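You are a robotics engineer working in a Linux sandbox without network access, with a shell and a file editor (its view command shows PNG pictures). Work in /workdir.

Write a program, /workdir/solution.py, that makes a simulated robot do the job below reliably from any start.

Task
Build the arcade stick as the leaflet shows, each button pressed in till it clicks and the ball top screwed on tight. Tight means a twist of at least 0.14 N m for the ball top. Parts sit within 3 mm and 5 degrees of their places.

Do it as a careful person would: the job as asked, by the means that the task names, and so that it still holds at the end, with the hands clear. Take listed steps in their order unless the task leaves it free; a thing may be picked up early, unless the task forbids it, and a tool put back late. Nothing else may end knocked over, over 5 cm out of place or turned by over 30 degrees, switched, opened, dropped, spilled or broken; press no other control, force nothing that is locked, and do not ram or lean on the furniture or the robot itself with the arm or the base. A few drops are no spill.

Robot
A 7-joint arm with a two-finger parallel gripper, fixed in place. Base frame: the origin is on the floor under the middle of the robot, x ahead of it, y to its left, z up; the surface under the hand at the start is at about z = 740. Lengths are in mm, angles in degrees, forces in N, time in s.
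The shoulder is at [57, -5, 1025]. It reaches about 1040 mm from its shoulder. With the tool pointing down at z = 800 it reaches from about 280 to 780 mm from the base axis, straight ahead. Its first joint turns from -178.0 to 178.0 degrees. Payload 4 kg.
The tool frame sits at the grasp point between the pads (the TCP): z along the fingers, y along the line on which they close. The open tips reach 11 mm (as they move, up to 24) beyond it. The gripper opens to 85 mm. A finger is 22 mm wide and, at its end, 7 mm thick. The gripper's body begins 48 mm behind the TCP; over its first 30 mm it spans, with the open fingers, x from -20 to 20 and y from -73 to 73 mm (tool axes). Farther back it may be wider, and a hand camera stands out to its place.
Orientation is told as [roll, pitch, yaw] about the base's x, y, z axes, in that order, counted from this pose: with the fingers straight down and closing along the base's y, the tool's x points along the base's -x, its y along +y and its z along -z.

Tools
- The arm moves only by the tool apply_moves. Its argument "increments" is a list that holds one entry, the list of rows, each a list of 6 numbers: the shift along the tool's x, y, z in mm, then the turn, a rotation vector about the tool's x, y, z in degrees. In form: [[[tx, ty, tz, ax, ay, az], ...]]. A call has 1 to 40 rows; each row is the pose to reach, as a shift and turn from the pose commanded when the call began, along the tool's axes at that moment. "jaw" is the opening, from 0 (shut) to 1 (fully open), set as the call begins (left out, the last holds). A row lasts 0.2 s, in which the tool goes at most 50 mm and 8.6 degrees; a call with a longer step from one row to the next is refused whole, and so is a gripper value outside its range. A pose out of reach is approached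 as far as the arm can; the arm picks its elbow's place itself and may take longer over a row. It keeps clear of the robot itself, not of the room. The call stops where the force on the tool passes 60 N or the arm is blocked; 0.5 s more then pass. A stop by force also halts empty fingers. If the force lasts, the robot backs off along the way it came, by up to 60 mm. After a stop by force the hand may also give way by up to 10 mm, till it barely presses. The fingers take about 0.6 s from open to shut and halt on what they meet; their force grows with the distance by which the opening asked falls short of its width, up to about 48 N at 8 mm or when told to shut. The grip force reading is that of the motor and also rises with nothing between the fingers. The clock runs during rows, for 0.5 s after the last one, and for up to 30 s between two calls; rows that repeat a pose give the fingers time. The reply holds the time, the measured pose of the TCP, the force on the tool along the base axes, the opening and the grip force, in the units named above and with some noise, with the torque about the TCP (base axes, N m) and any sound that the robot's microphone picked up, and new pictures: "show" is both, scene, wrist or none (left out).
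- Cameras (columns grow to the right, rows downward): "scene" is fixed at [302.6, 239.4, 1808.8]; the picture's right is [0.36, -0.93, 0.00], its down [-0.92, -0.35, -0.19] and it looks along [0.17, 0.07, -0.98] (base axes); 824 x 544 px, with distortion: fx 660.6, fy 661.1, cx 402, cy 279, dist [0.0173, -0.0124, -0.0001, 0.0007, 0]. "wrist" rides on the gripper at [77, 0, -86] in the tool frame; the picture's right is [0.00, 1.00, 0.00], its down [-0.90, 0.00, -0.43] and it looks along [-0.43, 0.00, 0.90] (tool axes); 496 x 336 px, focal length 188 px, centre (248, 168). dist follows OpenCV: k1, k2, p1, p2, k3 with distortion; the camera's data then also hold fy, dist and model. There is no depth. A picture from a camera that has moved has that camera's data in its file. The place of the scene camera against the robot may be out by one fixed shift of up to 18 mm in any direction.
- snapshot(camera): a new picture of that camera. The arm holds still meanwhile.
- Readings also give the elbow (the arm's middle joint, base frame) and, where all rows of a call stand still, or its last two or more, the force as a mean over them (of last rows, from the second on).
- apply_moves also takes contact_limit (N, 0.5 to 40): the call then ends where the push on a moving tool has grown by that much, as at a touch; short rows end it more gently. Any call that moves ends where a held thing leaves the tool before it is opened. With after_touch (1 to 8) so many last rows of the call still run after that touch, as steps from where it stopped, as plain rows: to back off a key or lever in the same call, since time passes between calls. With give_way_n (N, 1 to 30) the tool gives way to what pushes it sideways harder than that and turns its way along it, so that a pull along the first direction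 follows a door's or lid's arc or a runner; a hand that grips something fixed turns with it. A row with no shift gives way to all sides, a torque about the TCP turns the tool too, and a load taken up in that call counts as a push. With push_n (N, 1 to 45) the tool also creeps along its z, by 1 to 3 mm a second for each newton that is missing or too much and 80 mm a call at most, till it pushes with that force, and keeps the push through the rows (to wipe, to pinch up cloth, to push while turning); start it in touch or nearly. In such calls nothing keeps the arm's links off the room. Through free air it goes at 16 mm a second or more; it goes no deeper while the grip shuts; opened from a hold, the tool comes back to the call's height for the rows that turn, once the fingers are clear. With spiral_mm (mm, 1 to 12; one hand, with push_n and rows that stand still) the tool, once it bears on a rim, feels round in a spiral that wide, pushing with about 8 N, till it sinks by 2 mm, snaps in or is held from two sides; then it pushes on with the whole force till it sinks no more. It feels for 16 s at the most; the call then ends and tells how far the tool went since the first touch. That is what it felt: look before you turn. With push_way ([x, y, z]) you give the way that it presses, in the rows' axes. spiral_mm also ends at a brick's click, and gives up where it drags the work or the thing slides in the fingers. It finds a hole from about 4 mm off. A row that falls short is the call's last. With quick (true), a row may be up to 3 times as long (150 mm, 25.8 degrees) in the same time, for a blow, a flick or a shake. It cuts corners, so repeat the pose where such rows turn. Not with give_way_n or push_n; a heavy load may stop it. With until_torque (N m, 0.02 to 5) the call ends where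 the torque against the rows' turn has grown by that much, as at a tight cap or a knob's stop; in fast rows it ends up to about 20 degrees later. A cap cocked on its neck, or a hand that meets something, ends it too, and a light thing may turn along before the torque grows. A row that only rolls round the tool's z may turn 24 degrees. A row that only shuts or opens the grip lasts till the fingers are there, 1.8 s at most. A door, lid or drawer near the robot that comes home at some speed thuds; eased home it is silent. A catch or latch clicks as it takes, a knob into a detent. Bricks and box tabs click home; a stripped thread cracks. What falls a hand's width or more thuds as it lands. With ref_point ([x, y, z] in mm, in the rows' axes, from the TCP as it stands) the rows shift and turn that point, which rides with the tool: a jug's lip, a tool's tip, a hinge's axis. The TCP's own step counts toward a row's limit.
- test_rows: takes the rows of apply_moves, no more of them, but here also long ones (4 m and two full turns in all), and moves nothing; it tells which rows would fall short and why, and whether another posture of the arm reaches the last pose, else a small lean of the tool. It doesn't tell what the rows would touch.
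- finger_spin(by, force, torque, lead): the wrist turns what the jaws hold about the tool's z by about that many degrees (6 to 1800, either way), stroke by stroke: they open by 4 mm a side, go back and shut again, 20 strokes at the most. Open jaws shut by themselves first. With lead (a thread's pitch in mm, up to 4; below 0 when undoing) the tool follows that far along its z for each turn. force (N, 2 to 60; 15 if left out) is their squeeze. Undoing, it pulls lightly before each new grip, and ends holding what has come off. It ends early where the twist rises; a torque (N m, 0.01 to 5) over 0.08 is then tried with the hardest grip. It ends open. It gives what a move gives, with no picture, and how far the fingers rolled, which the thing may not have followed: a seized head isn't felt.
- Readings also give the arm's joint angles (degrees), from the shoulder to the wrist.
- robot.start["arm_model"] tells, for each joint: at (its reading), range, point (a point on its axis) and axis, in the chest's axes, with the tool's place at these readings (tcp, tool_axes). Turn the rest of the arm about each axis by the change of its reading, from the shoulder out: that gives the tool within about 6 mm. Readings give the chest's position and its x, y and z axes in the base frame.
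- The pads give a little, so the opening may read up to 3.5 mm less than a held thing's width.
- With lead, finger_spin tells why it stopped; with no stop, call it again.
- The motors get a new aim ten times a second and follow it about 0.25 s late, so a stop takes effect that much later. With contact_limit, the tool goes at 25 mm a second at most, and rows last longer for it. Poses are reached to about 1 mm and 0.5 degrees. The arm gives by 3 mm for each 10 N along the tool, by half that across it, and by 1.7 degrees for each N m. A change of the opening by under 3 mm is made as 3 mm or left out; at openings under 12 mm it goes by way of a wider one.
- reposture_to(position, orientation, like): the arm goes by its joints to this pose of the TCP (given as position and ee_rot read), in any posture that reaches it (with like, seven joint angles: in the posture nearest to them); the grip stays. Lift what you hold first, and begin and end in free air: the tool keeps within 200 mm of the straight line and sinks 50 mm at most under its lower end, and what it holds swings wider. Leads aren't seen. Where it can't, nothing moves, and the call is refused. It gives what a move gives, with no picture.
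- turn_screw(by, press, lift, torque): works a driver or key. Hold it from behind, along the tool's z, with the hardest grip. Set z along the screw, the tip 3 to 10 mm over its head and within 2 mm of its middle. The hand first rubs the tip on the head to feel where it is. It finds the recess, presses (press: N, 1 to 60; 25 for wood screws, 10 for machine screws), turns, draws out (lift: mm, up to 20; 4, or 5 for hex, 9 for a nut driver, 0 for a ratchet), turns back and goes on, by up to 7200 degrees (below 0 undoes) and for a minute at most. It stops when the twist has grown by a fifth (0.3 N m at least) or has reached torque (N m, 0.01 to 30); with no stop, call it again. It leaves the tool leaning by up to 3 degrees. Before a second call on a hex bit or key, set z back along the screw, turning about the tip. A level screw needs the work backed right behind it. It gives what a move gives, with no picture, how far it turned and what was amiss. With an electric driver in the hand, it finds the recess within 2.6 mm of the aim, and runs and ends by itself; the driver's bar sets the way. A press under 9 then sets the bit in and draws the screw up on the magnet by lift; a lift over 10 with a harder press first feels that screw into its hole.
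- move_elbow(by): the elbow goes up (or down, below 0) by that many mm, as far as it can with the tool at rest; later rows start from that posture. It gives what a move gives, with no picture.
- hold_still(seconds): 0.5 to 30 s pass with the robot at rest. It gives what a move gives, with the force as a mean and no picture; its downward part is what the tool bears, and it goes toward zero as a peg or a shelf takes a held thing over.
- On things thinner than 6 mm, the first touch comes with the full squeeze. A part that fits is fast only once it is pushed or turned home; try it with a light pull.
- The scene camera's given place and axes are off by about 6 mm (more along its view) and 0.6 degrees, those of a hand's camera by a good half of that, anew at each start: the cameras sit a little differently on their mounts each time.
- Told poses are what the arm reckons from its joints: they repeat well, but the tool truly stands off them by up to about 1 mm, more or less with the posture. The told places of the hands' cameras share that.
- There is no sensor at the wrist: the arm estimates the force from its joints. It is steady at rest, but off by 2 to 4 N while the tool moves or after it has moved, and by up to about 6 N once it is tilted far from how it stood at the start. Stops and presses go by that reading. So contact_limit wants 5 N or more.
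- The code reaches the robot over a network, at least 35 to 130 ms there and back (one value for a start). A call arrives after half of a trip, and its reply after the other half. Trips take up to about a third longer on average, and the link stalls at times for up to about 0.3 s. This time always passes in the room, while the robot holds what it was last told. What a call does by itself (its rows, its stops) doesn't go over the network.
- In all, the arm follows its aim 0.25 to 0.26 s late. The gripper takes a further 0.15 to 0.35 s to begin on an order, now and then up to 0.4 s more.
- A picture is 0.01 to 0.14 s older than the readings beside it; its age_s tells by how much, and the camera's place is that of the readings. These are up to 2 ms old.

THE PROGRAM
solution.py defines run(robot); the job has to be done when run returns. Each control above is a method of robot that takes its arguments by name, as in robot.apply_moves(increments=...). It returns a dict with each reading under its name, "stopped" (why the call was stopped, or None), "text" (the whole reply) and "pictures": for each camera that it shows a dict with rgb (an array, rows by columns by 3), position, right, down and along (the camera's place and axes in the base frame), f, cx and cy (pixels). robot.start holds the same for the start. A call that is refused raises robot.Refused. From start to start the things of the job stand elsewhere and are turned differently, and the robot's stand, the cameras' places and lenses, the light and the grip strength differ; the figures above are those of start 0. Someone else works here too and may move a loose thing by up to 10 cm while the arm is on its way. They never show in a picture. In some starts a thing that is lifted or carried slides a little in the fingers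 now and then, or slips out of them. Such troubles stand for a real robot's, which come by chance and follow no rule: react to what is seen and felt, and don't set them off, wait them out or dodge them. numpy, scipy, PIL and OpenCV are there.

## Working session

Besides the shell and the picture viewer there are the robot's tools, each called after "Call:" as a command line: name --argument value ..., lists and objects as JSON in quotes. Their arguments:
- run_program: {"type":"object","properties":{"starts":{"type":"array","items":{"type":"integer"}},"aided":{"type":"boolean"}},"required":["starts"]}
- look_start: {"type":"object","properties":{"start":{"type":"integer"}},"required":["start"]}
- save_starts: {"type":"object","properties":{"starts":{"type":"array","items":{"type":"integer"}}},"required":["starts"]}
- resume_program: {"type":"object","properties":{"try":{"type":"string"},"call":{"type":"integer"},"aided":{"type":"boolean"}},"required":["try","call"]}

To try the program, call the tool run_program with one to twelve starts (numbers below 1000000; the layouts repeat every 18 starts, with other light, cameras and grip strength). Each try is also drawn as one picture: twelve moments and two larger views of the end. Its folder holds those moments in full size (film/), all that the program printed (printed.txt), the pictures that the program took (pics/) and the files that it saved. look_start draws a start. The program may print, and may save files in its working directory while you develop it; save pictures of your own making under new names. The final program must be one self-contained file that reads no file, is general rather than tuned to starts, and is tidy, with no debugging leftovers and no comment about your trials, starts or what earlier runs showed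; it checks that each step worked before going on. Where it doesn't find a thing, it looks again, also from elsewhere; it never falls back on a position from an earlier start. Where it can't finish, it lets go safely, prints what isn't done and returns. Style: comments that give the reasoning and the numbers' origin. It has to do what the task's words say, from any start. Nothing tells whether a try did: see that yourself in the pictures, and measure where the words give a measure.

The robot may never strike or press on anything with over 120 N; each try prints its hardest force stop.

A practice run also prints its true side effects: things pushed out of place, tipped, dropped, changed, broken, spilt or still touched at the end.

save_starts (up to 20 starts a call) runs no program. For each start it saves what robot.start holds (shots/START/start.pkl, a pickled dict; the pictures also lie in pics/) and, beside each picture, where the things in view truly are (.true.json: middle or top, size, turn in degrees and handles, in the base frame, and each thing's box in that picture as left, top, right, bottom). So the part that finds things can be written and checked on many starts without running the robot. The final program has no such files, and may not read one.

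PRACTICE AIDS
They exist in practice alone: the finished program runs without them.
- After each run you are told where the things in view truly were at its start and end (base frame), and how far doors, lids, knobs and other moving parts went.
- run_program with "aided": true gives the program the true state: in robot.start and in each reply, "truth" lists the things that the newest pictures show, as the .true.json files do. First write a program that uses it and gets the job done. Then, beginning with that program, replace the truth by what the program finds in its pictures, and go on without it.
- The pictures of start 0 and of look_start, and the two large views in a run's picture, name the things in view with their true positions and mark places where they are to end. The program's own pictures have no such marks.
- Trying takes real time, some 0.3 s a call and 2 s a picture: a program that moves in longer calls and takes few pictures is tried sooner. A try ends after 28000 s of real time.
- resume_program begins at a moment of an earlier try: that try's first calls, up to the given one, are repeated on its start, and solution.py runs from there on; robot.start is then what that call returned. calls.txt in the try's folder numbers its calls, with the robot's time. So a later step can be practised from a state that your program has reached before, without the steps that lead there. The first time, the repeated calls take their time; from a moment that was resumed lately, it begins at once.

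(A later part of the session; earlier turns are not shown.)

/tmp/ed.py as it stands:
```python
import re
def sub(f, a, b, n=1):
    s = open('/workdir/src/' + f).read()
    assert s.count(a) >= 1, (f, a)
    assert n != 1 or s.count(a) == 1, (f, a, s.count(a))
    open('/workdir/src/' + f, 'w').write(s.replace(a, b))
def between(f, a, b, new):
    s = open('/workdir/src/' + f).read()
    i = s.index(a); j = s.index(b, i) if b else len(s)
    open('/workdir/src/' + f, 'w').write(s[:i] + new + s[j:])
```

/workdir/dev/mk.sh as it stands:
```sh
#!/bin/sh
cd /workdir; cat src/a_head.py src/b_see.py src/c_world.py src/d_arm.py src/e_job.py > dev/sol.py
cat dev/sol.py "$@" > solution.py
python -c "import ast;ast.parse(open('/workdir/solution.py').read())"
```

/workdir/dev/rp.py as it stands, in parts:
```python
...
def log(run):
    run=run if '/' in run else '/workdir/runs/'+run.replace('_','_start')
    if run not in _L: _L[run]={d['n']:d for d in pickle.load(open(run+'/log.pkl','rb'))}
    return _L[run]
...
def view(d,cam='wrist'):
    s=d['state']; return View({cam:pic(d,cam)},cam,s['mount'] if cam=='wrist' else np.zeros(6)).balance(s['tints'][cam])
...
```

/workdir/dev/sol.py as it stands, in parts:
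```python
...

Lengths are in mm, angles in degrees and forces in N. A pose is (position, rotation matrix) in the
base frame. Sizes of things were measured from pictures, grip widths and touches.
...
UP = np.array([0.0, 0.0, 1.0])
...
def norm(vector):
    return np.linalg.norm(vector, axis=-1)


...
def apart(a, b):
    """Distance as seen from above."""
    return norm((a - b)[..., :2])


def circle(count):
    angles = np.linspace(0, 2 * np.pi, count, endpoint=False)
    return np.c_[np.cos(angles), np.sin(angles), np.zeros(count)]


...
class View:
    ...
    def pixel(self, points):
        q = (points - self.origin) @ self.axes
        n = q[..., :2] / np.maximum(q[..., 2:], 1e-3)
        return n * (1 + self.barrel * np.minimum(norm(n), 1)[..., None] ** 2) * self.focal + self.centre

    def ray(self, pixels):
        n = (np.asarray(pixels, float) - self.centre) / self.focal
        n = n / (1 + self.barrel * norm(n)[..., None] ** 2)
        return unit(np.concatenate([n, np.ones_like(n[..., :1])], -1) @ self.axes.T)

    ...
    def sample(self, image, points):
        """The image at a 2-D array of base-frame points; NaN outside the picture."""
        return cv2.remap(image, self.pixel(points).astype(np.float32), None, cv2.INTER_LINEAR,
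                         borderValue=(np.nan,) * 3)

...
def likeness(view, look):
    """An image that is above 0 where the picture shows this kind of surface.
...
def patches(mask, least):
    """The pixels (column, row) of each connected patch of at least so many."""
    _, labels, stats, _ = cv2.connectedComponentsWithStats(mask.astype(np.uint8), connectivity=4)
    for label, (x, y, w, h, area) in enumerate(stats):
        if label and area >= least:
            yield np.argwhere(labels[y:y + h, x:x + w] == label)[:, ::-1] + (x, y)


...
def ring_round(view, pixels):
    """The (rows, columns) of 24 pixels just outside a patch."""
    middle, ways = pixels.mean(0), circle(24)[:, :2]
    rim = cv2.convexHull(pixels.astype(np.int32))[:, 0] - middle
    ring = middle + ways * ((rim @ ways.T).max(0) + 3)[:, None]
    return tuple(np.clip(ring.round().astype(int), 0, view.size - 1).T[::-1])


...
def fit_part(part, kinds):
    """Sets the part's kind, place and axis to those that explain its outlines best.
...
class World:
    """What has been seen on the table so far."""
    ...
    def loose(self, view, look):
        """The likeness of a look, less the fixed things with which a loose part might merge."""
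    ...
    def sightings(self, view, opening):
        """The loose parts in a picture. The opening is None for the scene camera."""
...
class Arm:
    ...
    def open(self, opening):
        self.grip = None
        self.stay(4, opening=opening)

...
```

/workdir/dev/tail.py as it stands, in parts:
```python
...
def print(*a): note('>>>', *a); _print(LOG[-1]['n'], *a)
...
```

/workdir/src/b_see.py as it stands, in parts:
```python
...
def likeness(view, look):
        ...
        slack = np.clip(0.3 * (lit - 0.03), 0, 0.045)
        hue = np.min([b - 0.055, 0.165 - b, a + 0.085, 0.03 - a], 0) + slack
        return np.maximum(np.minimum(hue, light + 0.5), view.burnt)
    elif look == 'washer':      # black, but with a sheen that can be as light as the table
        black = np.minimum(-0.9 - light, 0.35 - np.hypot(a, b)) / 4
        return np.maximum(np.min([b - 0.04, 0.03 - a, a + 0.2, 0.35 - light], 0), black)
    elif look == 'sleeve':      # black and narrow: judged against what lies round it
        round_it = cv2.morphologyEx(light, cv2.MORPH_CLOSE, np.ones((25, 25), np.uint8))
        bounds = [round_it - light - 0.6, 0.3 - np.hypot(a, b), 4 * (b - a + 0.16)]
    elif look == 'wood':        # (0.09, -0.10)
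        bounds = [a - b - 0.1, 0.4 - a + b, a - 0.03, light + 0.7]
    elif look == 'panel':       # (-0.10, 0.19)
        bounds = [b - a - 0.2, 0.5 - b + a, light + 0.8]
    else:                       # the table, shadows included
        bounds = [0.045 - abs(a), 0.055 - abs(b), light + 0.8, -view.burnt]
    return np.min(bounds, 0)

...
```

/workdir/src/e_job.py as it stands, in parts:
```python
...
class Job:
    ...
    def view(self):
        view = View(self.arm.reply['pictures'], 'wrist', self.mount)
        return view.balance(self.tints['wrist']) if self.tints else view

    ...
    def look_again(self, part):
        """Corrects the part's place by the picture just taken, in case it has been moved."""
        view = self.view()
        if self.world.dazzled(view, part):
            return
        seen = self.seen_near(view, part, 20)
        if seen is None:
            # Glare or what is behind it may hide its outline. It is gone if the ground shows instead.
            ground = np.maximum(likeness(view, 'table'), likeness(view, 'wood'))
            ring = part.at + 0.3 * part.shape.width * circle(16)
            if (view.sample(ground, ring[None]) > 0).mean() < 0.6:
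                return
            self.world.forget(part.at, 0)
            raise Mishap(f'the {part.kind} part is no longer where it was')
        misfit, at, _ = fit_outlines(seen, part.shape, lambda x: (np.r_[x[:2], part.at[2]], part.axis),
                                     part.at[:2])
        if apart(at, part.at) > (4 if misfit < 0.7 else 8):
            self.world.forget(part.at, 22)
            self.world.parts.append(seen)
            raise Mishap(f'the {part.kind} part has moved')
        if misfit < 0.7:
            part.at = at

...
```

```bash
cd /workdir && awk '/INJECTED drop at \[-35.1/{f=1} f' runs/046_start231/log.txt | grep -v "^  [0-9]" | cut -c1-170 | head -60; echo; awk '/INJECTED drop at \[174.1/{f=1} f' runs/046_start231/log.txt | cut -c1-170 | head -40;  ./py /tmp/s1.py 046_231 396 470 643,215,746 sleeve 18
```

```text
>>> button 2 (white): INJECTED drop at [-35.1 124.2  -1.9]
SHOWS_BUTTON False (1, 'white')
FIT_PART white [647.6 484.8 744.8] [ 0.  0. -1.] views 1 misfit 0.23 lead 0.23 TRUE white button d=[-0.6  0.2  7.2] tilt 180 yaw 137.0
FIT_PART white [647.7 485.1 744.8] [ 0.  0. -1.] views 2 misfit 0.82 lead 0.06 TRUE white button d=[-0.7 -0.1  7.2] tilt 180 yaw 137.0
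FIT_PART white [647.6 484.8 744.8] [ 0.  0. -1.] views 1 misfit 0.23 lead 0.23 TRUE white button d=[-0.6  0.2  7.2] tilt 180 yaw 137.0
FIT_PART white [647.9 484.8 744.8] [ 0.  0. -1.] views 2 misfit 0.28 lead 0.23 TRUE white button d=[-0.9  0.2  7.2] tilt 180 yaw 137.0
FIT_EDGES [647.9 485.8 744.8] [ 0.  0. -1.] TRUE white button d=[-0.9 -0.8  7.2] tilt 180 yaw 137.0
ASIDE white [-15.7 170.8 -46.6] tilt 180 dir 45 r 763
LOOK_AGAIN white [647.7 484.8 744.8] TRUE white button d=[-0.7  0.2  7.2] tilt 180 yaw 137.0
GRIP white r 762 [ 0. -0. 20.]
FIT_PART white [189.6 551.1 749.7] [ 0.4 -0.5 -0.7] views 1 misfit 0.44 lead 0.20 TRUE white button d=[-3.6  2.9  4.3] tilt 138 yaw -129.0
FIT_PART white [189.4 551.4 749.7] [ 0.5 -0.5 -0.7] views 2 misfit 0.49 lead 0.37 TRUE white button d=[-3.4  2.6  4.3] tilt 138 yaw -129.0
FIT_EDGES [190.2 551.2 749.7] [ 0.4 -0.5 -0.7] TRUE white button d=[-4.2  2.8  4.3] tilt 138 yaw -129.0
ASIDE white [-385.4 -106.8  -41.8] tilt 138 dir 355 r 566
LOOK_AGAIN white [189.9 550.1 749.7] TRUE white button d=[-3.9  3.9  4.3] tilt 138 yaw -129.0
GRIP white r 565 [-126.7  -28.1   20.9]
FIT_PART white [183.4 543.4 753. ] [-0.9  0.5  0.1] views 1 misfit 0.47 lead 0.16 TRUE white button d=[ 4.6 -2.4 -0. ] tilt 82 yaw 62.0
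FIT_PART white [183.6 543.2 753. ] [-0.9  0.5  0.1] views 2 misfit 0.62 lead 0.02 TRUE white button d=[ 4.4 -2.2 -0. ] tilt 82 yaw 62.0
FIT_PART white [183.4 543.4 753. ] [-0.9  0.5  0.1] views 1 misfit 0.47 lead 0.16 TRUE white button d=[ 4.6 -2.4 -0. ] tilt 82 yaw 62.0
FIT_PART white [183.2 543.7 753. ] [-0.9  0.5  0.1] views 2 misfit 0.50 lead 0.14 TRUE white button d=[ 4.8 -2.7 -0. ] tilt 82 yaw 62.0
FIT_PART white [183.5 543.8 753. ] [-0.9  0.5  0.1] views 3 misfit 0.60 lead 0.13 TRUE white button d=[ 4.5 -2.8 -0. ] tilt 82 yaw 62.0
FIT_PART white [183.2 543.7 753. ] [-0.9  0.5  0.1] views 2 misfit 0.50 lead 0.14 TRUE white button d=[ 4.8 -2.7 -0. ] tilt 82 yaw 62.0
FIT_EDGES [183.3 543.8 753. ] [-0.9  0.5  0.1] TRUE white button d=[ 4.7 -2.8 -0. ] tilt 82 yaw 62.0
ASIDE white [-385.1 -116.9  -38.4] tilt 84 dir 195 r 558
>>> button 2 (white): the white part has moved
SHOWS_BUTTON False (1, 'white')
FIT_PART white [422.3 716.6 758.5] [0. 0. 1.] views 1 misfit 0.17 lead 0.29 TRUE white button d=[-0.3 -0.6 -6.5] tilt 0 yaw -57.0
LOOK_AGAIN white [422.6 716.4 758.5] TRUE white button d=[-0.6 -0.4 -6.5] tilt 0 yaw -57.0
GRIP white r 803 [ 0. -0. 20.]
TRACK_CASE [537.9 353.8 791.4 -45.1] [-0.2 -0.1  0.  -0. ] [([537.0, 354.0, 784.0], -45.0)]
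LINE_UP Held(kind='white', at=array([-0.3, -0. , 18.5]), axis=array([ 0.3,  0. , -0.9])) [29.2 -9.8 17.6] HELD [620.8 338.1 823.5] TRUE white button d=[-0.8 -0.1 -6.5] ti
FIT_PART white [183.2 543.7 753. ] [-0.9  0.5  0.1] views 1 misfit 0.49 lead 0.11 TRUE white button d=[ 4.8 -2.7 -0. ] tilt 82 yaw 62.0
FIT_PART white [182.8 543.7 753. ] [-0.8  0.5  0.1] views 2 misfit 0.76 lead 0.02 TRUE white button d=[ 5.2 -2.7 -0. ] tilt 82 yaw 62.0
FIT_PART white [183.2 543.9 753. ] [-0.9  0.5  0.1] views 3 misfit 0.71 lead 0.10 TRUE white button d=[ 4.8 -2.9 -0. ] tilt 82 yaw 62.0
FIT_PART white [183.2 543.7 753. ] [-0.9  0.5  0.1] views 2 misfit 0.51 lead 0.08 TRUE white button d=[ 4.8 -2.7 -0. ] tilt 82 yaw 62.0
FIT_PART white [183.5 543.9 753. ] [-0.9  0.5  0.1] views 3 misfit 0.56 lead 0.14 TRUE white button d=[ 4.5 -2.9 -0. ] tilt 82 yaw 62.0
FIT_EDGES [183.5 544.9 753. ] [-0.9  0.5  0.1] TRUE white button d=[ 4.5 -3.9 -0. ] tilt 82 yaw 62.0
ASIDE white [-385.5 -115.9  -38.4] tilt 84 dir 195 r 559
>>> button 3 (white): the white part has moved
SHOWS_BUTTON False (2, 'white')
FIT_PART white [183.  543.4 753. ] [-0.9  0.5  0.1] views 1 misfit 0.51 lead 0.06 TRUE white button d=[ 5.  -2.4 -0. ] tilt 82 yaw 62.0
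FIT_PART white [182.6 543.4 753. ] [-0.9  0.5  0.1] views 2 misfit 0.79 lead 0.01 TRUE white button d=[ 5.4 -2.4 -0. ] tilt 82 yaw 62.0
FIT_PART white [183.  543.4 753. ] [-0.9  0.5  0.1] views 1 misfit 0.51 lead 0.06 TRUE white button d=[ 5.  -2.4 -0. ] tilt 82 yaw 62.0
FIT_PART white [183.4 543.4 753. ] [-0.9  0.5  0.1] views 2 misfit 0.54 lead 0.04 TRUE white button d=[ 4.6 -2.4 -0. ] tilt 82 yaw 62.0
FIT_PART white [183.6 543.4 753. ] [-0.9  0.5  0.1] views 3 misfit 0.59 lead 0.10 TRUE white button d=[ 4.4 -2.4 -0. ] tilt 82 yaw 62.0
FIT_PART white [183.4 543.4 753. ] [-0.9  0.5  0.1] views 2 misfit 0.54 lead 0.04 TRUE white button d=[ 4.6 -2.4 -0. ] tilt 82 yaw 62.0
FIT_EDGES [183.5 543.7 753. ] [-0.9  0.5  0.1] TRUE white button d=[ 4.5 -2.7 -0. ] tilt 82 yaw 62.0
ASIDE white [-384.7 -116.7  -38.4] tilt 84 dir 195 r 558
>>> button 3 (white): the white part has moved
SHOWS_BUTTON False (2, 'white')
FIT_PART white [183.2 543.7 753. ] [-0.9  0.5  0.1] views 1 misfit 0.50 lead 0.05 TRUE white button d=[ 4.8 -2.7 -0. ] tilt 82 yaw 62.0
FIT_PART white [183.2 543.2 753. ] [-0.9  0.5  0.1] views 2 misfit 0.66 lead 0.02 TRUE white button d=[ 4.8 -2.2 -0. ] tilt 82 yaw 62.0
FIT_PART white [183.2 543.7 753. ] [-0.9  0.5  0.1] views 1 misfit 0.50 lead 0.05 TRUE white button d=[ 4.8 -2.7 -0. ] tilt 82 yaw 62.0
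FIT_PART white [183.1 543.9 753. ] [-0.9  0.5  0.1] views 2 misfit 0.53 lead 0.06 TRUE white button d=[ 4.9 -2.9 -0. ] tilt 82 yaw 62.0
FIT_PART white [183.4 544.  753. ] [-0.9  0.5  0.1] views 3 misfit 0.60 lead 0.09 TRUE white button d=[ 4.6 -3.  -0. ] tilt 82 yaw 62.0
FIT_EDGES [183.3 543.9 753. ] [-0.9  0.5  0.1] TRUE white button d=[ 4.7 -2.9 -0. ] tilt 82 yaw 62.0
ASIDE white [-385.  -116.7  -38.4] tilt 84 dir 195 r 558
>>> button 3 (white): the white part has moved
SHOWS_BUTTON False (2, 'white')
FIT_PART white [183.1 543.7 753. ] [-0.9  0.5  0.1] views 1 misfit 0.49 lead 0.09 TRUE white button d=[ 4.9 -2.7 -0. ] tilt 82 yaw 62.0

>>> the sleeve: INJECTED drop at [174.1 -34.1  -1.6]
  397 962.5 recover/rise/go [642.8, 195.6, 845.4] F [-0.9, 0.2, 0.5] w 26.4 q [-14, 46, -20, 86, 118]  
  398 966.3 mount_sleeve/on_shaft/look_at_shaft/travel [519.6, 401.4, 851.3] F [0.8, -1.3, 0.1] w 84.8 q [10, 44, -13, 87, 24]  
  399 967.7 mount_sleeve/on_shaft/look_at_shaft/travel [495.7, 441.8, 852.3] F [0.0, -2.0, 0.4] w 84.8 q [14, 38, -12, 92, 5]  
TRACK_CASE [538.6 353.9 791.4 -45. ] [ 0.5  0.1  0.  -0. ] [([537.0, 354.0, 784.0], -45.0)]
SHAFT_SHADE 0.73
  400 970.7 locate/examine/look_at/travel [637.4, 206.0, 823.6] F [0.2, -0.5, -0.5] w 84.8 q [24, 65, -21, 65, -2]  
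  401 973.5 locate/examine/look_at/travel [655.1, 190.9, 819.6] F [0.1, 0.4, 0.9] w 84.8 q [24, 41, -36, 91, -40]  
  402 976.6 locate/examine/look_at/travel [478.8, 137.9, 829.2] F [0.6, -0.1, -0.3] w 84.8 q [19, 106, -16, 43, 15]  
  403 979.3 locate/examine/look_at/travel [489.3, 158.3, 824.7] F [0.6, -1.7, 0.1] w 84.8 q [14, 85, 2, 66, 37]  
  404 982.1 locate/examine/look_at/travel [512.6, 96.6, 829.0] F [-0.5, -0.4, 0.5] w 84.8 q [20, 101, -17, 45, 16]  
FIT_PART sleeve [526.7  70.7 759.4] [0. 0. 1.] views 1 misfit 1.16 lead 0.05 TRUE shaft sleeve d=[116.3 144.3 -13.4] tilt 90 yaw 166.0
  405 984.9 locate/examine/look_at/travel [540.8, 90.2, 824.7] F [0.7, -1.0, 0.5] w 84.8 q [16, 77, 1, 70, 39]  
  406 988.7 locate/examine/look_at/travel [526.7, 70.6, 828.7] F [-0.2, 0.1, -0.6] w 84.8 q [33, 100, -28, 49, -20]  
  407 990.4 locate/examine/look_at/travel [527.0, 70.6, 828.8] F [0.0, -0.4, 0.0] w 84.8 q [12, 99, -11, 45, -35]  {'out of reach, approached as far as the arm can': 'row
  408 992.9 locate/examine/look_at/travel [529.8, 46.9, 825.4] F [-1.7, 0.3, -0.4] w 84.8 q [12, 96, -34, 55, -50]  
  409 997.0 locate/examine/look_at/travel [586.2, 196.5, 828.4] F [-0.3, -0.1, 0.3] w 84.8 q [-5, 78, 5, 56, 12]  
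  410 1000.4 locate/examine/look_at/travel [604.1, 180.9, 824.5] F [-0.4, 0.3, 0.8] w 84.8 q [5, 59, -20, 79, -42]  
  411 1003.5 locate/examine/look_at/travel [647.0, 206.3, 829.4] F [0.1, -0.1, 0.1] w 84.8 q [-1, 62, 1, 64, 0]  
  412 1006.6 locate/examine/look_at/travel [665.0, 190.4, 825.0] F [-0.9, 0.6, 0.2] w 84.8 q [4, 35, -19, 91, -48]  
  413 1009.5 locate/examine/look_at/travel [530.4, 74.5, 829.1] F [0.6, 0.2, 1.4] w 84.8 q [-1, 98, 0, 45, 0]  
FIT_PART sleeve [543.9  44.6 745.8] [ 0.7 -0.7  0. ] views 1 misfit 1.09 lead 0.24 TRUE shaft sleeve d=[ 99.1 170.4   0.2] tilt 90 yaw 166.0
  414 1012.5 locate/examine/look_at/travel [562.8, 28.6, 811.5] F [-0.7, 0.6, -0.9] w 84.8 q [6, 75, -17, 72, -26]  
  415 1016.3 locate/examine/look_at/travel [544.1, 44.7, 815.4] F [-0.5, -0.2, -0.2] w 84.8 q [-11, 96, 10, 46, 36]  
  416 1021.0 locate/examine/look_at/travel [547.1, 20.5, 811.4] F [-0.9, 0.9, -0.9] w 84.8 q [11, 94, -34, 54, -50]  
  417 1021.8 locate/examine/look_at/travel [546.0, 20.6, 811.5] F [-1.1, 0.4, -0.6] w 84.8 q [12, 94, -34, 55, -51]  
  418 1027.2 locate/examine/look_at/travel [221.9, 382.9, 828.5] F [-0.4, 0.0, -0.2] w 84.8 q [-14, 109, 6, 39, -20]  
  419 1029.0 locate/examine/look_at/travel [149.4, 465.2, 828.9] F [-0.2, -1.1, -0.2] w 84.8 q [-18, 98, 16, 46, -13]  
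  420 1032.4 locate/examine/look_at/travel [168.2, 478.7, 824.7] F [0.0, -1.6, -0.2] w 84.8 q [-12, 77, -4, 70, -36]  
  422 1035.4 locate/search/look_at/travel [179.7, 382.3, 909.4] F [0.5, -0.2, -0.6] w 84.8 q [-20, 106, 10, 52, -10]  
  424 1038.0 locate/search/look_at/travel [292.2, 326.2, 909.4] F [-0.3, -0.3, -0.3] w 84.8 q [-14, 107, 6, 52, -6]  
  425 1040.3 locate/search/look_at/travel [381.6, 238.6, 909.8] F [-0.4, -0.4, 0.6] w 84.8 q [-7, 107, 4, 52, -4]  
  426 1042.1 locate/search/look_at/travel [439.1, 127.3, 909.4] F [-0.4, 0.4, -0.8] w 84.8 q [-1, 107, 0, 51, 0]  
  427 1044.8 locate/search/look_at/travel [610.1, 184.6, 909.9] F [-0.3, -0.6, -0.1] w 84.8 q [0, 68, 0, 68, 0]  
  428 1046.9 locate/search/look_at/travel [758.7, 232.9, 907.3] F [-0.5, 0.4, -1.0] w 84.8 q [1, 24, -1, 84, 0]  
  430 1050.1 locate/search/look_at/travel [796.8, 6.0, 907.6] F [0.4, -0.5, -0.7] w 84.8 q [2, 24, -2, 84, 1]  
  431 1052.6 locate/search/look_at/travel [640.5, 5.3, 909.4] F [-0.2, 0.1, -0.4] w 84.8 q [2, 69, -1, 68, 0]  
  432 1056.2 locate/search/look_at/travel [525.9, 345.2, 910.6] F [1.0, -1.1, -0.4] w 84.8 q [-6, 68, 5, 69, -3]  
  433 1058.3 locate/search/look_at/travel [653.0, 437.4, 909.5] F [-0.1, 1.5, -0.5] w 84.8 q [-5, 24, 4, 84, -1]  
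  435 1060.9 locate/examine/look_at/travel [450.1, 392.6, 880.9] F [-0.3, 0.4, -0.3] w 84.8 q [-8, 77, 6, 61, -5]  
```

View /tmp/m.png

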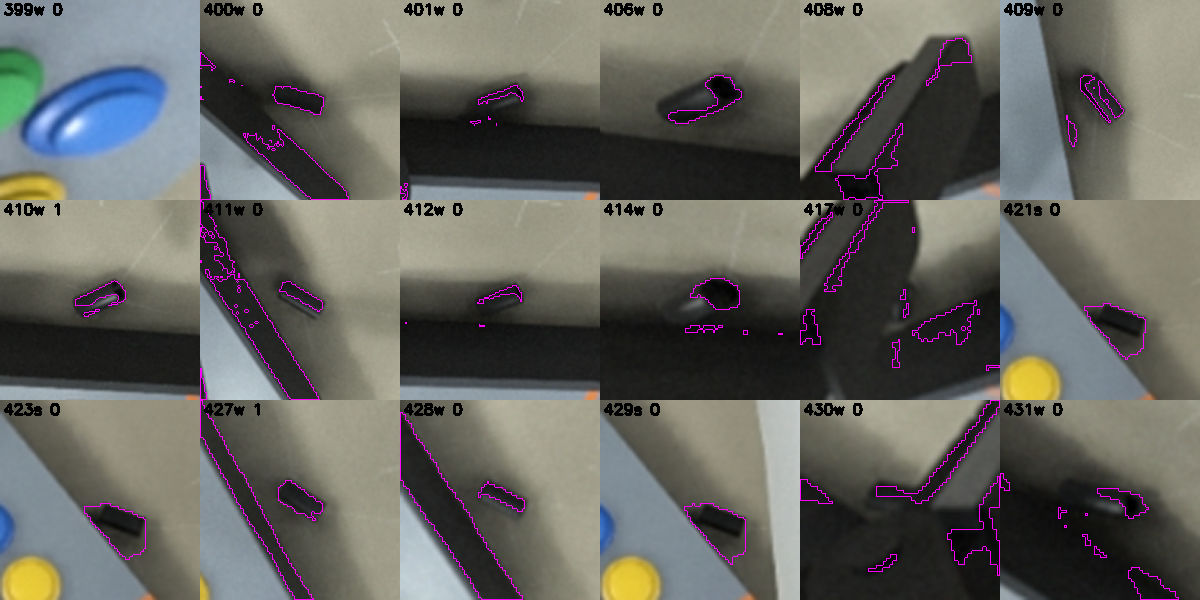

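```bash
cd /workdir && cat > /tmp/s3.py <<'EOF'
from rp import *
L=log('046_231'); P=np.array([643,215,746.])
for n in (400,401,406,409,410,411,412,414,427,428):
    d=L[n]; v=view(d); s=d['state']; w=World(s['case']); w.filled=s['filled']; w.dropped=s['dropped']
    im=w.loose(v,'sleeve'); mask=ndimage.binary_opening(im>0,np.ones((3,3))); px=v.pixel(P)
    t=v.sample(v.tone,(P+2*circle(8))[None])[0]; g=v.sample(v.tone,(P-6*UP+22*circle(12))[None])[0]
    print(n,'on',np.median(t,0).round(2).tolist(),'ring a',np.percentile(g[:,0],[20,80]).round(2).tolist(),'b',np.percentile(g[:,1],[20,80]).round(2).tolist(),'l',np.percentile(g[:,2],[20,50,80]).round(2).tolist(),end=' ')
    for p in patches(mask,15):
        if norm(p-px).min()<8:
            ring=ring_round(v,p); sc=norm(P-v.origin)/v.focal[0]
            print('| area',round(len(p)*sc**2*(v.ray(p.mean(0))@v.axes[:,2])**3),'stout',round(4*np.sqrt(np.linalg.eigvalsh(np.cov(p.T))[0])*sc,1),'share',round((likeness(v,'table')>0)[ring].mean(),2),end='')
    print()
EOF
./py /tmp/s3.py; ls dev; tail -5 runs/046_start232/log.txt | cut -c1-200
```

```text
400 on [-0.03999999910593033, 0.10999999940395355, -1.7799999713897705] ring a [-0.02, -0.01] b [-0.0, 0.02] l [-0.97, -0.55, -0.23] | area 320 stout 12.6 share 0.42
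401 on [-0.05000000074505806, 0.10999999940395355, -1.2699999809265137] ring a [-0.01, -0.0] b [-0.0, 0.03] l [-1.65, -0.69, -0.14] | area 116 stout 7.6 share 0.46
406 on [-0.05000000074505806, 0.12999999523162842, -0.9800000190734863] ring a [-0.01, -0.01] b [-0.01, 0.0] l [-1.05, -0.57, -0.15] | area 144 stout 19.4 share 0.46
409 on [-0.05000000074505806, 0.11999999731779099, -1.2899999618530273] ring a [-0.01, -0.0] b [0.0, 0.03] l [-1.11, -0.52, -0.14] | area 59 stout 7.7 share 0.0| area 108 stout 7.0 share 0.54
410 on [-0.05000000074505806, 0.11999999731779099, -0.7799999713897705] ring a [-0.01, -0.0] b [-0.0, 0.01] l [-0.95, -0.54, -0.18] | area 180 stout 11.0 share 0.62
411 on [-0.07000000029802322, 0.12999999523162842, -1.25] ring a [-0.02, -0.0] b [-0.01, 0.01] l [-0.87, -0.64, -0.22] | area 184 stout 7.9 share 0.54
412 on [-0.05999999865889549, 0.11999999731779099, -1.3600000143051147] ring a [-0.01, -0.0] b [-0.01, 0.01] l [-1.27, -0.63, -0.18] | area 66 stout 6.2 share 0.46
414 on [-0.05000000074505806, 0.10999999940395355, -0.8100000023841858] ring a [-0.02, -0.0] b [-0.0, 0.04] l [-1.43, -0.98, -0.31] | area 133 stout 17.8 share 0.29
427 on [-0.05999999865889549, 0.12999999523162842, -1.3600000143051147] ring a [-0.02, -0.0] b [-0.0, 0.01] l [-0.88, -0.57, -0.19] | area 286 stout 14.7 share 0.58
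428 on [-0.05000000074505806, 0.11999999731779099, -1.190000057220459] ring a [-0.01, -0.0] b [-0.01, 0.02] l [-0.89, -0.54, -0.2] | area 174 stout 8.5 share 0.67
arm0.py
base.py
chk.py
clean_v1.py
clean_v2.py
clean_v3.py
cover.py
drop.py
drop2.py
e1.py
e2.py
e3.py
e4.py
e5.py
e6.py
exp1.py
f.sh
falses.py
geo.py
l.png
m0.png
m12.png
m6.png
masks.py
mk.sh
mont.py
panel.npy
pics.py
r_head.py
r_tail.py
res.py
rp.py
s.png
sheet.py
slides.py
sol.py
sum.sh
t.py
t1.py
t2.py
t_tail.py
tail.py
tbl.py
truth.py
vis.py
wh.py
wset.py
>>> Stopped: button 11 (yellow) failed 8 times.
  571 1327.0 withdraw/recover/rise/go [743.9, -88.5, 934.7] F [-1.2, -1.0, -3.1] w 85.1 q [8, 73, -8, 43, -24]  
  572 1332.5 withdraw/look_at/travel [448.4, 409.2, 991.0] F [0.1, -0.3, -2.7] w 85.1 q [-13, 63, 8, 79, -5]  
  573 1333.3 withdraw/look_at/travel [448.1, 409.2, 991.3] F [0.4, 0.1, -2.4] w 85.1 q [-13, 63, 8, 80, -6]  
>>> Not done: button 11 (yellow), the sleeve, the washer, the ball top.
```

View /workdir/runs/046_start232/film.png

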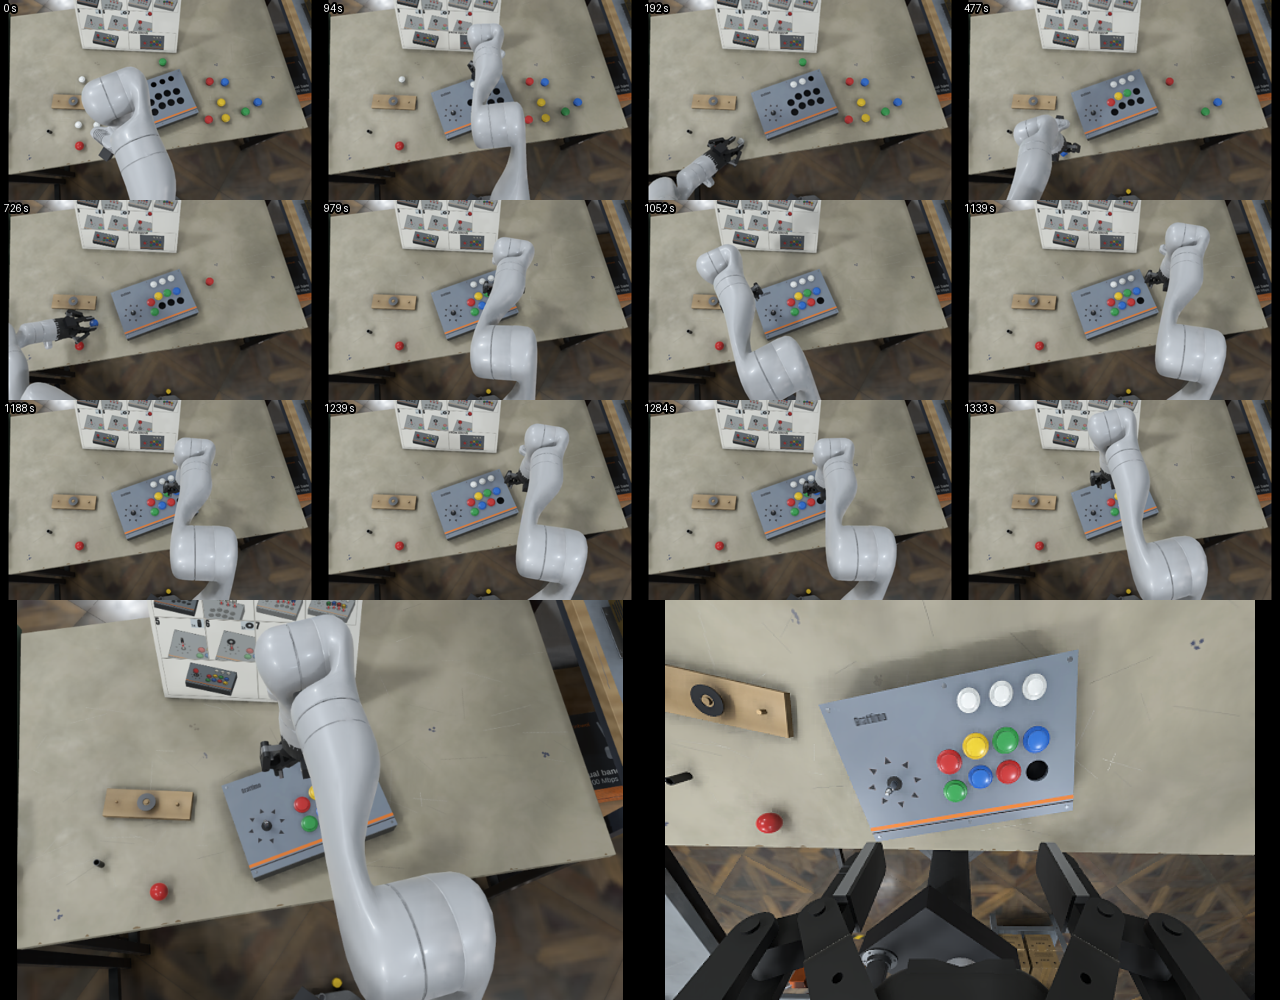

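```bash
cd /workdir && cat > /tmp/e5.py <<'EOF'
import sys; sys.path.insert(0,'/tmp')
from ed import *
sub('e_job.py', '''        if apart(at, part.at) > (4 if misfit < 0.7 else 8):
''', '''        trusted = misfit < 0.7 and (part.kind != 'white' or part.axis[2] > 0.9)
        if apart(at, part.at) > (4 if trusted else 8):
''')
sub('e_job.py', '''        if misfit < 0.7:
            part.at = at''', '''        if trusted:
            part.at = at''')
EOF
python /tmp/e5.py; sh dev/mk.sh; cat > /tmp/s4.py <<'EOF'
from rp import *
import glob, os, sol
S='/tmp/sset.pkl'
if not os.path.exists(S):
    out=[]
    for r in sorted(glob.glob('runs/0[34]*_start*')):
        if not os.path.exists(r+'/log.pkl'): continue
        txt=open(r+'/log.txt').read()
        if 'the sleeve: INJECTED' not in txt and 'the sleeve: the part slipped' not in txt: continue
        L=pickle.load(open(r+'/log.pkl','rb'))
        for d in L:
            s=d.get('state')
            if not s or 'wrist' not in d['pictures'] or 'examine' not in d['tag'] or 'mount_sleeve' not in d['tag'] or 'dropped' not in s or 'sleeve' not in s['dropped']: continue
            T=[t for t in d.get('truth') or [] if 'sleeve' in t['name']]
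            out.append((r,d,T[0] if T else None))
    pickle.dump(out,open(S,'wb'))
out=pickle.load(open(S,'rb'))
_l=sol.likeness
def trial(K,DARK,SH):
    def lk(view,look):
        a,b,light=np.moveaxis(view.tone,-1,0)
        if look=='sleeve':
            round_it=cv2.morphologyEx(light,cv2.MORPH_CLOSE,np.ones((25,25),np.uint8))
            bonus=K*np.clip((b-0.03)/0.06,0,1)*(light<DARK)
            return np.min([round_it-light-0.6+bonus,0.3-np.hypot(a,b),4*(b-a+0.16)],0)
        if look=='table': return np.min([0.045-abs(a),0.055-abs(b),light+SH,-view.burnt],0)
        return _l(view,look)
    sol.likeness=lk
    n=ok=good=ph=0; miss={}
    for r,d,T in out:
        s=d['state']; v=view(d); w=World(s['case']); w.leaflet=s['leaflet']; w.filled=s['filled']; w.block=s['block']; w.dropped=s['dropped']; w.wanted={'sleeve'}
        P=np.array(T['centre']) if T else np.zeros(3)
        seen=list(w.sightings(v,85)); ph+=sum(apart(p.at,P)>20 for p in seen)
        if T and norm(P-d['position'])<125:
            n+=1; c=[p for p in seen if apart(p.at,P)<20]; g=False
            if c:
                ok+=1; p=c[0]; m,l=fit_part(p,['sleeve']); g=m<0.8 and apart(p.at-7*p.axis,P)<3; good+=g
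            if not g: miss[r[5:].replace('_start','_')]=miss.get(r[5:].replace('_start','_'),0)+1
    print((K,DARK,SH),n,'seen',ok,'good',good,'phantoms',ph,miss,flush=True)
for a in eval(sys.argv[1]): trial(*a)
EOF
./py /tmp/s4.py "[(0,0,.8),(0,0,1.3),(.45,-.6,1.3),(.3,-.6,1.3),(.55,-.5,1.3),(.45,-.6,1.6)]"
```

```text
(0, 0, 0.8) 71 seen 32 good 28 phantoms 27 {'044_1047': 3, '044_216': 5, '045_216': 2, '045_231': 8, '046_231': 21, '046_235': 4}
(0, 0, 1.3) 71 seen 37 good 29 phantoms 31 {'044_1047': 3, '044_216': 5, '045_216': 2, '045_231': 8, '046_231': 20, '046_235': 4}
(0.45, -0.6, 1.3) 71 seen 59 good 55 phantoms 32 {'044_1047': 2, '044_216': 1, '045_230': 1, '045_231': 6, '046_231': 3, '046_235': 3}
(0.3, -0.6, 1.3) 71 seen 58 good 53 phantoms 50 {'044_1047': 3, '044_216': 1, '045_230': 1, '045_231': 6, '046_231': 5, '046_235': 2}
(0.55, -0.5, 1.3) 71 seen 61 good 58 phantoms 13 {'044_1047': 2, '044_216': 1, '045_230': 1, '045_231': 6, '046_231': 2, '046_235': 1}
(0.45, -0.6, 1.6) 71 seen 59 good 55 phantoms 39 {'044_1047': 2, '044_216': 1, '045_230': 1, '045_231': 6, '046_231': 3, '046_235': 3}
```

```bash
cd /workdir && sed -e "s#/tmp/sset.pkl#/tmp/sset2.pkl#" -e "s#if 'the sleeve: INJECTED' not in txt and 'the sleeve: the part slipped' not in txt: continue#if 'TRUE' not in txt: continue#" -e "s#or 'sleeve' not in s\['dropped'\]#or 'sleeve' in s['dropped']#" -e "s#or 'dropped' not in s#or not s.get('dropped')#" /tmp/s4.py > /tmp/s5.py && sed -i "s#good+=g#good+=g; errs.append((apart(p.at-7*p.axis,P),m,l))#; s#miss={}#miss={}; errs=[]#; s#'phantoms',ph,miss#'phantoms',ph,np.percentile(errs,[10,50,90],axis=0).T.round(2).tolist(),miss#" /tmp/s5.py && ./py /tmp/s5.py "[(0,0,.8),(.55,-.5,1.3),(.55,-.7,1.3)]"; ./py /tmp/s4.py "[(.55,-.7,1.3),(.55,-.4,1.3),(.5,-.5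,1.2),(.6,-.5,1.3)]"
```

```text
(0, 0, 0.8) 24 seen 22 good 22 phantoms 8 [[0.6, 1.06, 1.81], [0.17, 0.21, 0.26], [0.51, 0.65, 0.73]] {'044_1045': 1, '046_235': 1}
(0.55, -0.5, 1.3) 24 seen 22 good 22 phantoms 9 [[0.66, 1.02, 1.72], [0.17, 0.21, 0.27], [0.52, 0.65, 0.75]] {'044_1045': 1, '046_235': 1}
(0.55, -0.7, 1.3) 24 seen 22 good 22 phantoms 10 [[0.64, 1.06, 1.77], [0.17, 0.21, 0.26], [0.51, 0.65, 0.74]] {'044_1045': 1, '046_235': 1}
(0.55, -0.7, 1.3) 71 seen 56 good 52 phantoms 16 {'044_1047': 2, '044_216': 4, '045_216': 1, '045_230': 1, '045_231': 6, '046_231': 2, '046_235': 3}
(0.55, -0.4, 1.3) 71 seen 62 good 59 phantoms 15 {'044_1047': 2, '044_216': 1, '045_230': 1, '045_231': 6, '046_231': 2}
(0.5, -0.5, 1.2) 71 seen 62 good 59 phantoms 18 {'044_1047': 1, '044_216': 1, '045_230': 1, '045_231': 6, '046_231': 2, '046_235': 1}
(0.6, -0.5, 1.3) 71 seen 60 good 57 phantoms 10 {'044_1047': 2, '044_216': 1, '045_230': 1, '045_231': 6, '046_231': 3, '046_235': 1}
```

```bash
cd /workdir && ./py /tmp/s4.py "[(.55,-.45,.8),(.55,-.45,1.0),(.55,-.45,1.3)]"
```

```text
(0.55, -0.45, 0.8) 71 seen 52 good 52 phantoms 11 {'044_1047': 3, '044_216': 1, '045_230': 1, '045_231': 8, '046_231': 5, '046_235': 1}
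(0.55, -0.45, 1.0) 71 seen 61 good 58 phantoms 12 {'044_1047': 2, '044_216': 1, '045_230': 1, '045_231': 6, '046_231': 2, '046_235': 1}
(0.55, -0.45, 1.3) 71 seen 61 good 58 phantoms 14 {'044_1047': 2, '044_216': 1, '045_230': 1, '045_231': 6, '046_231': 2, '046_235': 1}
```

```bash
cd /workdir && cat > /tmp/e6.py <<'EOF'
import sys; sys.path.insert(0,'/tmp')
from ed import *
sub('b_see.py', '''        bounds = [round_it - light - 0.6, 0.3 - np.hypot(a, b), 4 * (b - a + 0.16)]''',
'''        # Its sheen can be as light as a shadow on the table, but it is bluer.
        darker_by = np.where(light < -0.45, np.interp(b, (0.03, 0.09), (0.6, 0.05)), 0.6)
        bounds = [round_it - light - darker_by, 0.3 - np.hypot(a, b), 4 * (b - a + 0.16)]''')
EOF
python /tmp/e6.py; sh dev/mk.sh; awk 'length>105{print FILENAME": "FNR": "length}' solution.py; sed -i 's/    sol.likeness=lk/    if K>=0: sol.likeness=lk/' /tmp/s4.py /tmp/s5.py; ./py /tmp/s4.py "[(-1,0,0)]"; ./py /tmp/s5.py "[(-1,0,0)]"; cat dev/drop.py; grep -n ">>>\|ASIDE\|BALL_AXIS" runs/046_start237/log.txt | tail -32 | cut -c1-170
```

```text
(-1, 0, 0) 71 seen 52 good 52 phantoms 11 {'044_1047': 3, '044_216': 1, '045_230': 1, '045_231': 8, '046_231': 5, '046_235': 1}
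(-1, 0, 0) 24 seen 22 good 22 phantoms 4 [[0.66, 1.01, 1.69], [0.16, 0.2, 0.27], [0.52, 0.65, 0.75]] {'044_1045': 1, '046_235': 1}


DROP = dict(white=.3, red=.15, yellow=.15, green=.15, blue=.15, sleeve=.6, washer=.6, ball=.5)
_follow, RNG, DONE = Arm.follow, [], {}
def follow(self, poses, *a, **k):
    j = JOB[0]
    if j.held and any(f.function == 'line_up' for f in inspect.stack(0)) and id(j.held) not in DONE:
        if not RNG: RNG.append(np.random.default_rng(int(abs(j.robot.start['position'][0]) * 10 + abs(j.robot.start['position'][1]) * 1000 + j.robot.start['pictures']['wrist']['rgb'].sum() % 1000)))
        rng = RNG[0]; step = j.undone[0]; DONE[id(j.held)] = j.held
        if step not in DONE and rng.random() < DROP[j.held.kind]:
            DONE[step] = 1
            mode = rng.choice(['move', 'move', 'move', 'lean', 'hole'])
            if mode == 'hole' and j.held.kind in BUTTONS and len(j.world.empty) > 1:
                _follow(self, poses); h = rng.choice(j.world.empty[1:])
                goal = place(j.world.case, HOLES[h] + (rng.normal() * 2, rng.normal() * 2, 36)) - self.axes @ j.held.at
                _follow(self, route(self.pose, (goal, self.axes), 30))
                self.grip = None; self.stay(3, opening=self.opening + 14); self.stay(3, opening=0)
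                raise Mishap(f'INJECTED drop over hole {h}')
            n = rng.integers(1, len(poses) - 1); _follow(self, poses[:n])
            if mode == 'lean':
                at, ax = self.pose; pose = (at + 20 * UP, ax @ turn((0, 35, 0)))
                if strain(pose) < np.inf and j.world.clearance(j.body(60) @ pose[1].T + pose[0]) > 8: _follow(self, route(self.pose, pose, 20))
                self.grip = None; self.stay(3, opening=self.opening + 14)
            else:
                self.grip = None; _follow(self, poses[n:n + 4], opening=self.opening + 14)
            self.stay(3, opening=0)
            raise Mishap(f'INJECTED drop {mode}')
    return _follow(self, poses, *a, **k)
Arm.follow = follow
17:>>> button 1 (white): the white part is no longer where it was
56:>>> button 2 (white): INJECTED drop at [177.4 -53.6   3. ]
222:>>> button 8 (green): INJECTED drop at [-169.2    1.1   -5.1]
233:ASIDE green [-230.6   16.8  -46.6] tilt 180 dir 233 r 598
256:ASIDE green [-423.3   94.6  -35.4] tilt 84 dir 155 r 628
440:BALL_AXIS az 0 tilt 0 TRUE ball top d=[-0.2 -0.9  2. ] tilt 0 yaw -38.0
451:>>> the ball top: INJECTED drop at [-116.7 -127.     4.5]
463:ASIDE ball [ -76.2 -118.3  -35.5] tilt 0 dir 232 r 696
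468:>>> RAKED ball [ -76.2 -118.3  -35.5] tilt 0
471:ASIDE ball [ -87.2 -118.   -35.5] tilt 0 dir 232 r 697
476:>>> RAKED ball [ -87.2 -118.   -35.5] tilt 0
479:ASIDE ball [-101.8 -117.7  -35.5] tilt 0 dir 232 r 698
484:>>> RAKED ball [-101.8 -117.7  -35.5] tilt 0
487:ASIDE ball [-117.3 -116.6  -35.5] tilt 0 dir 232 r 699
492:>>> RAKED ball [-117.3 -116.6  -35.5] tilt 0
495:ASIDE ball [-137.  -121.5  -35.5] tilt 0 dir 232 r 706
525:BALL_AXIS az -71 tilt 108 TRUE ball top d=[-0.2 -1.5  1. ] tilt 104 yaw -164.0
526:ASIDE ball [-265.6  103.9  -35.5] tilt 108 dir 160 r 531
545:BALL_AXIS az -50 tilt 54 TRUE ball top d=[ 0.7 -1.   2. ] tilt 54 yaw -127.0
546:ASIDE ball [-265.6  106.3  -35.5] tilt 54 dir 182 r 529
561:>>> the ball top: the ball part could not be made ready
583:BALL_AXIS az 0 tilt 0 TRUE ball top d=[-0.1 -0.9  2. ] tilt 0 yaw -53.0
608:>>> The arcade stick is built.
```

```bash
cd /workdir && sh dev/mk.sh dev/tail.py dev/drop.py
```

```text
(no output)
```

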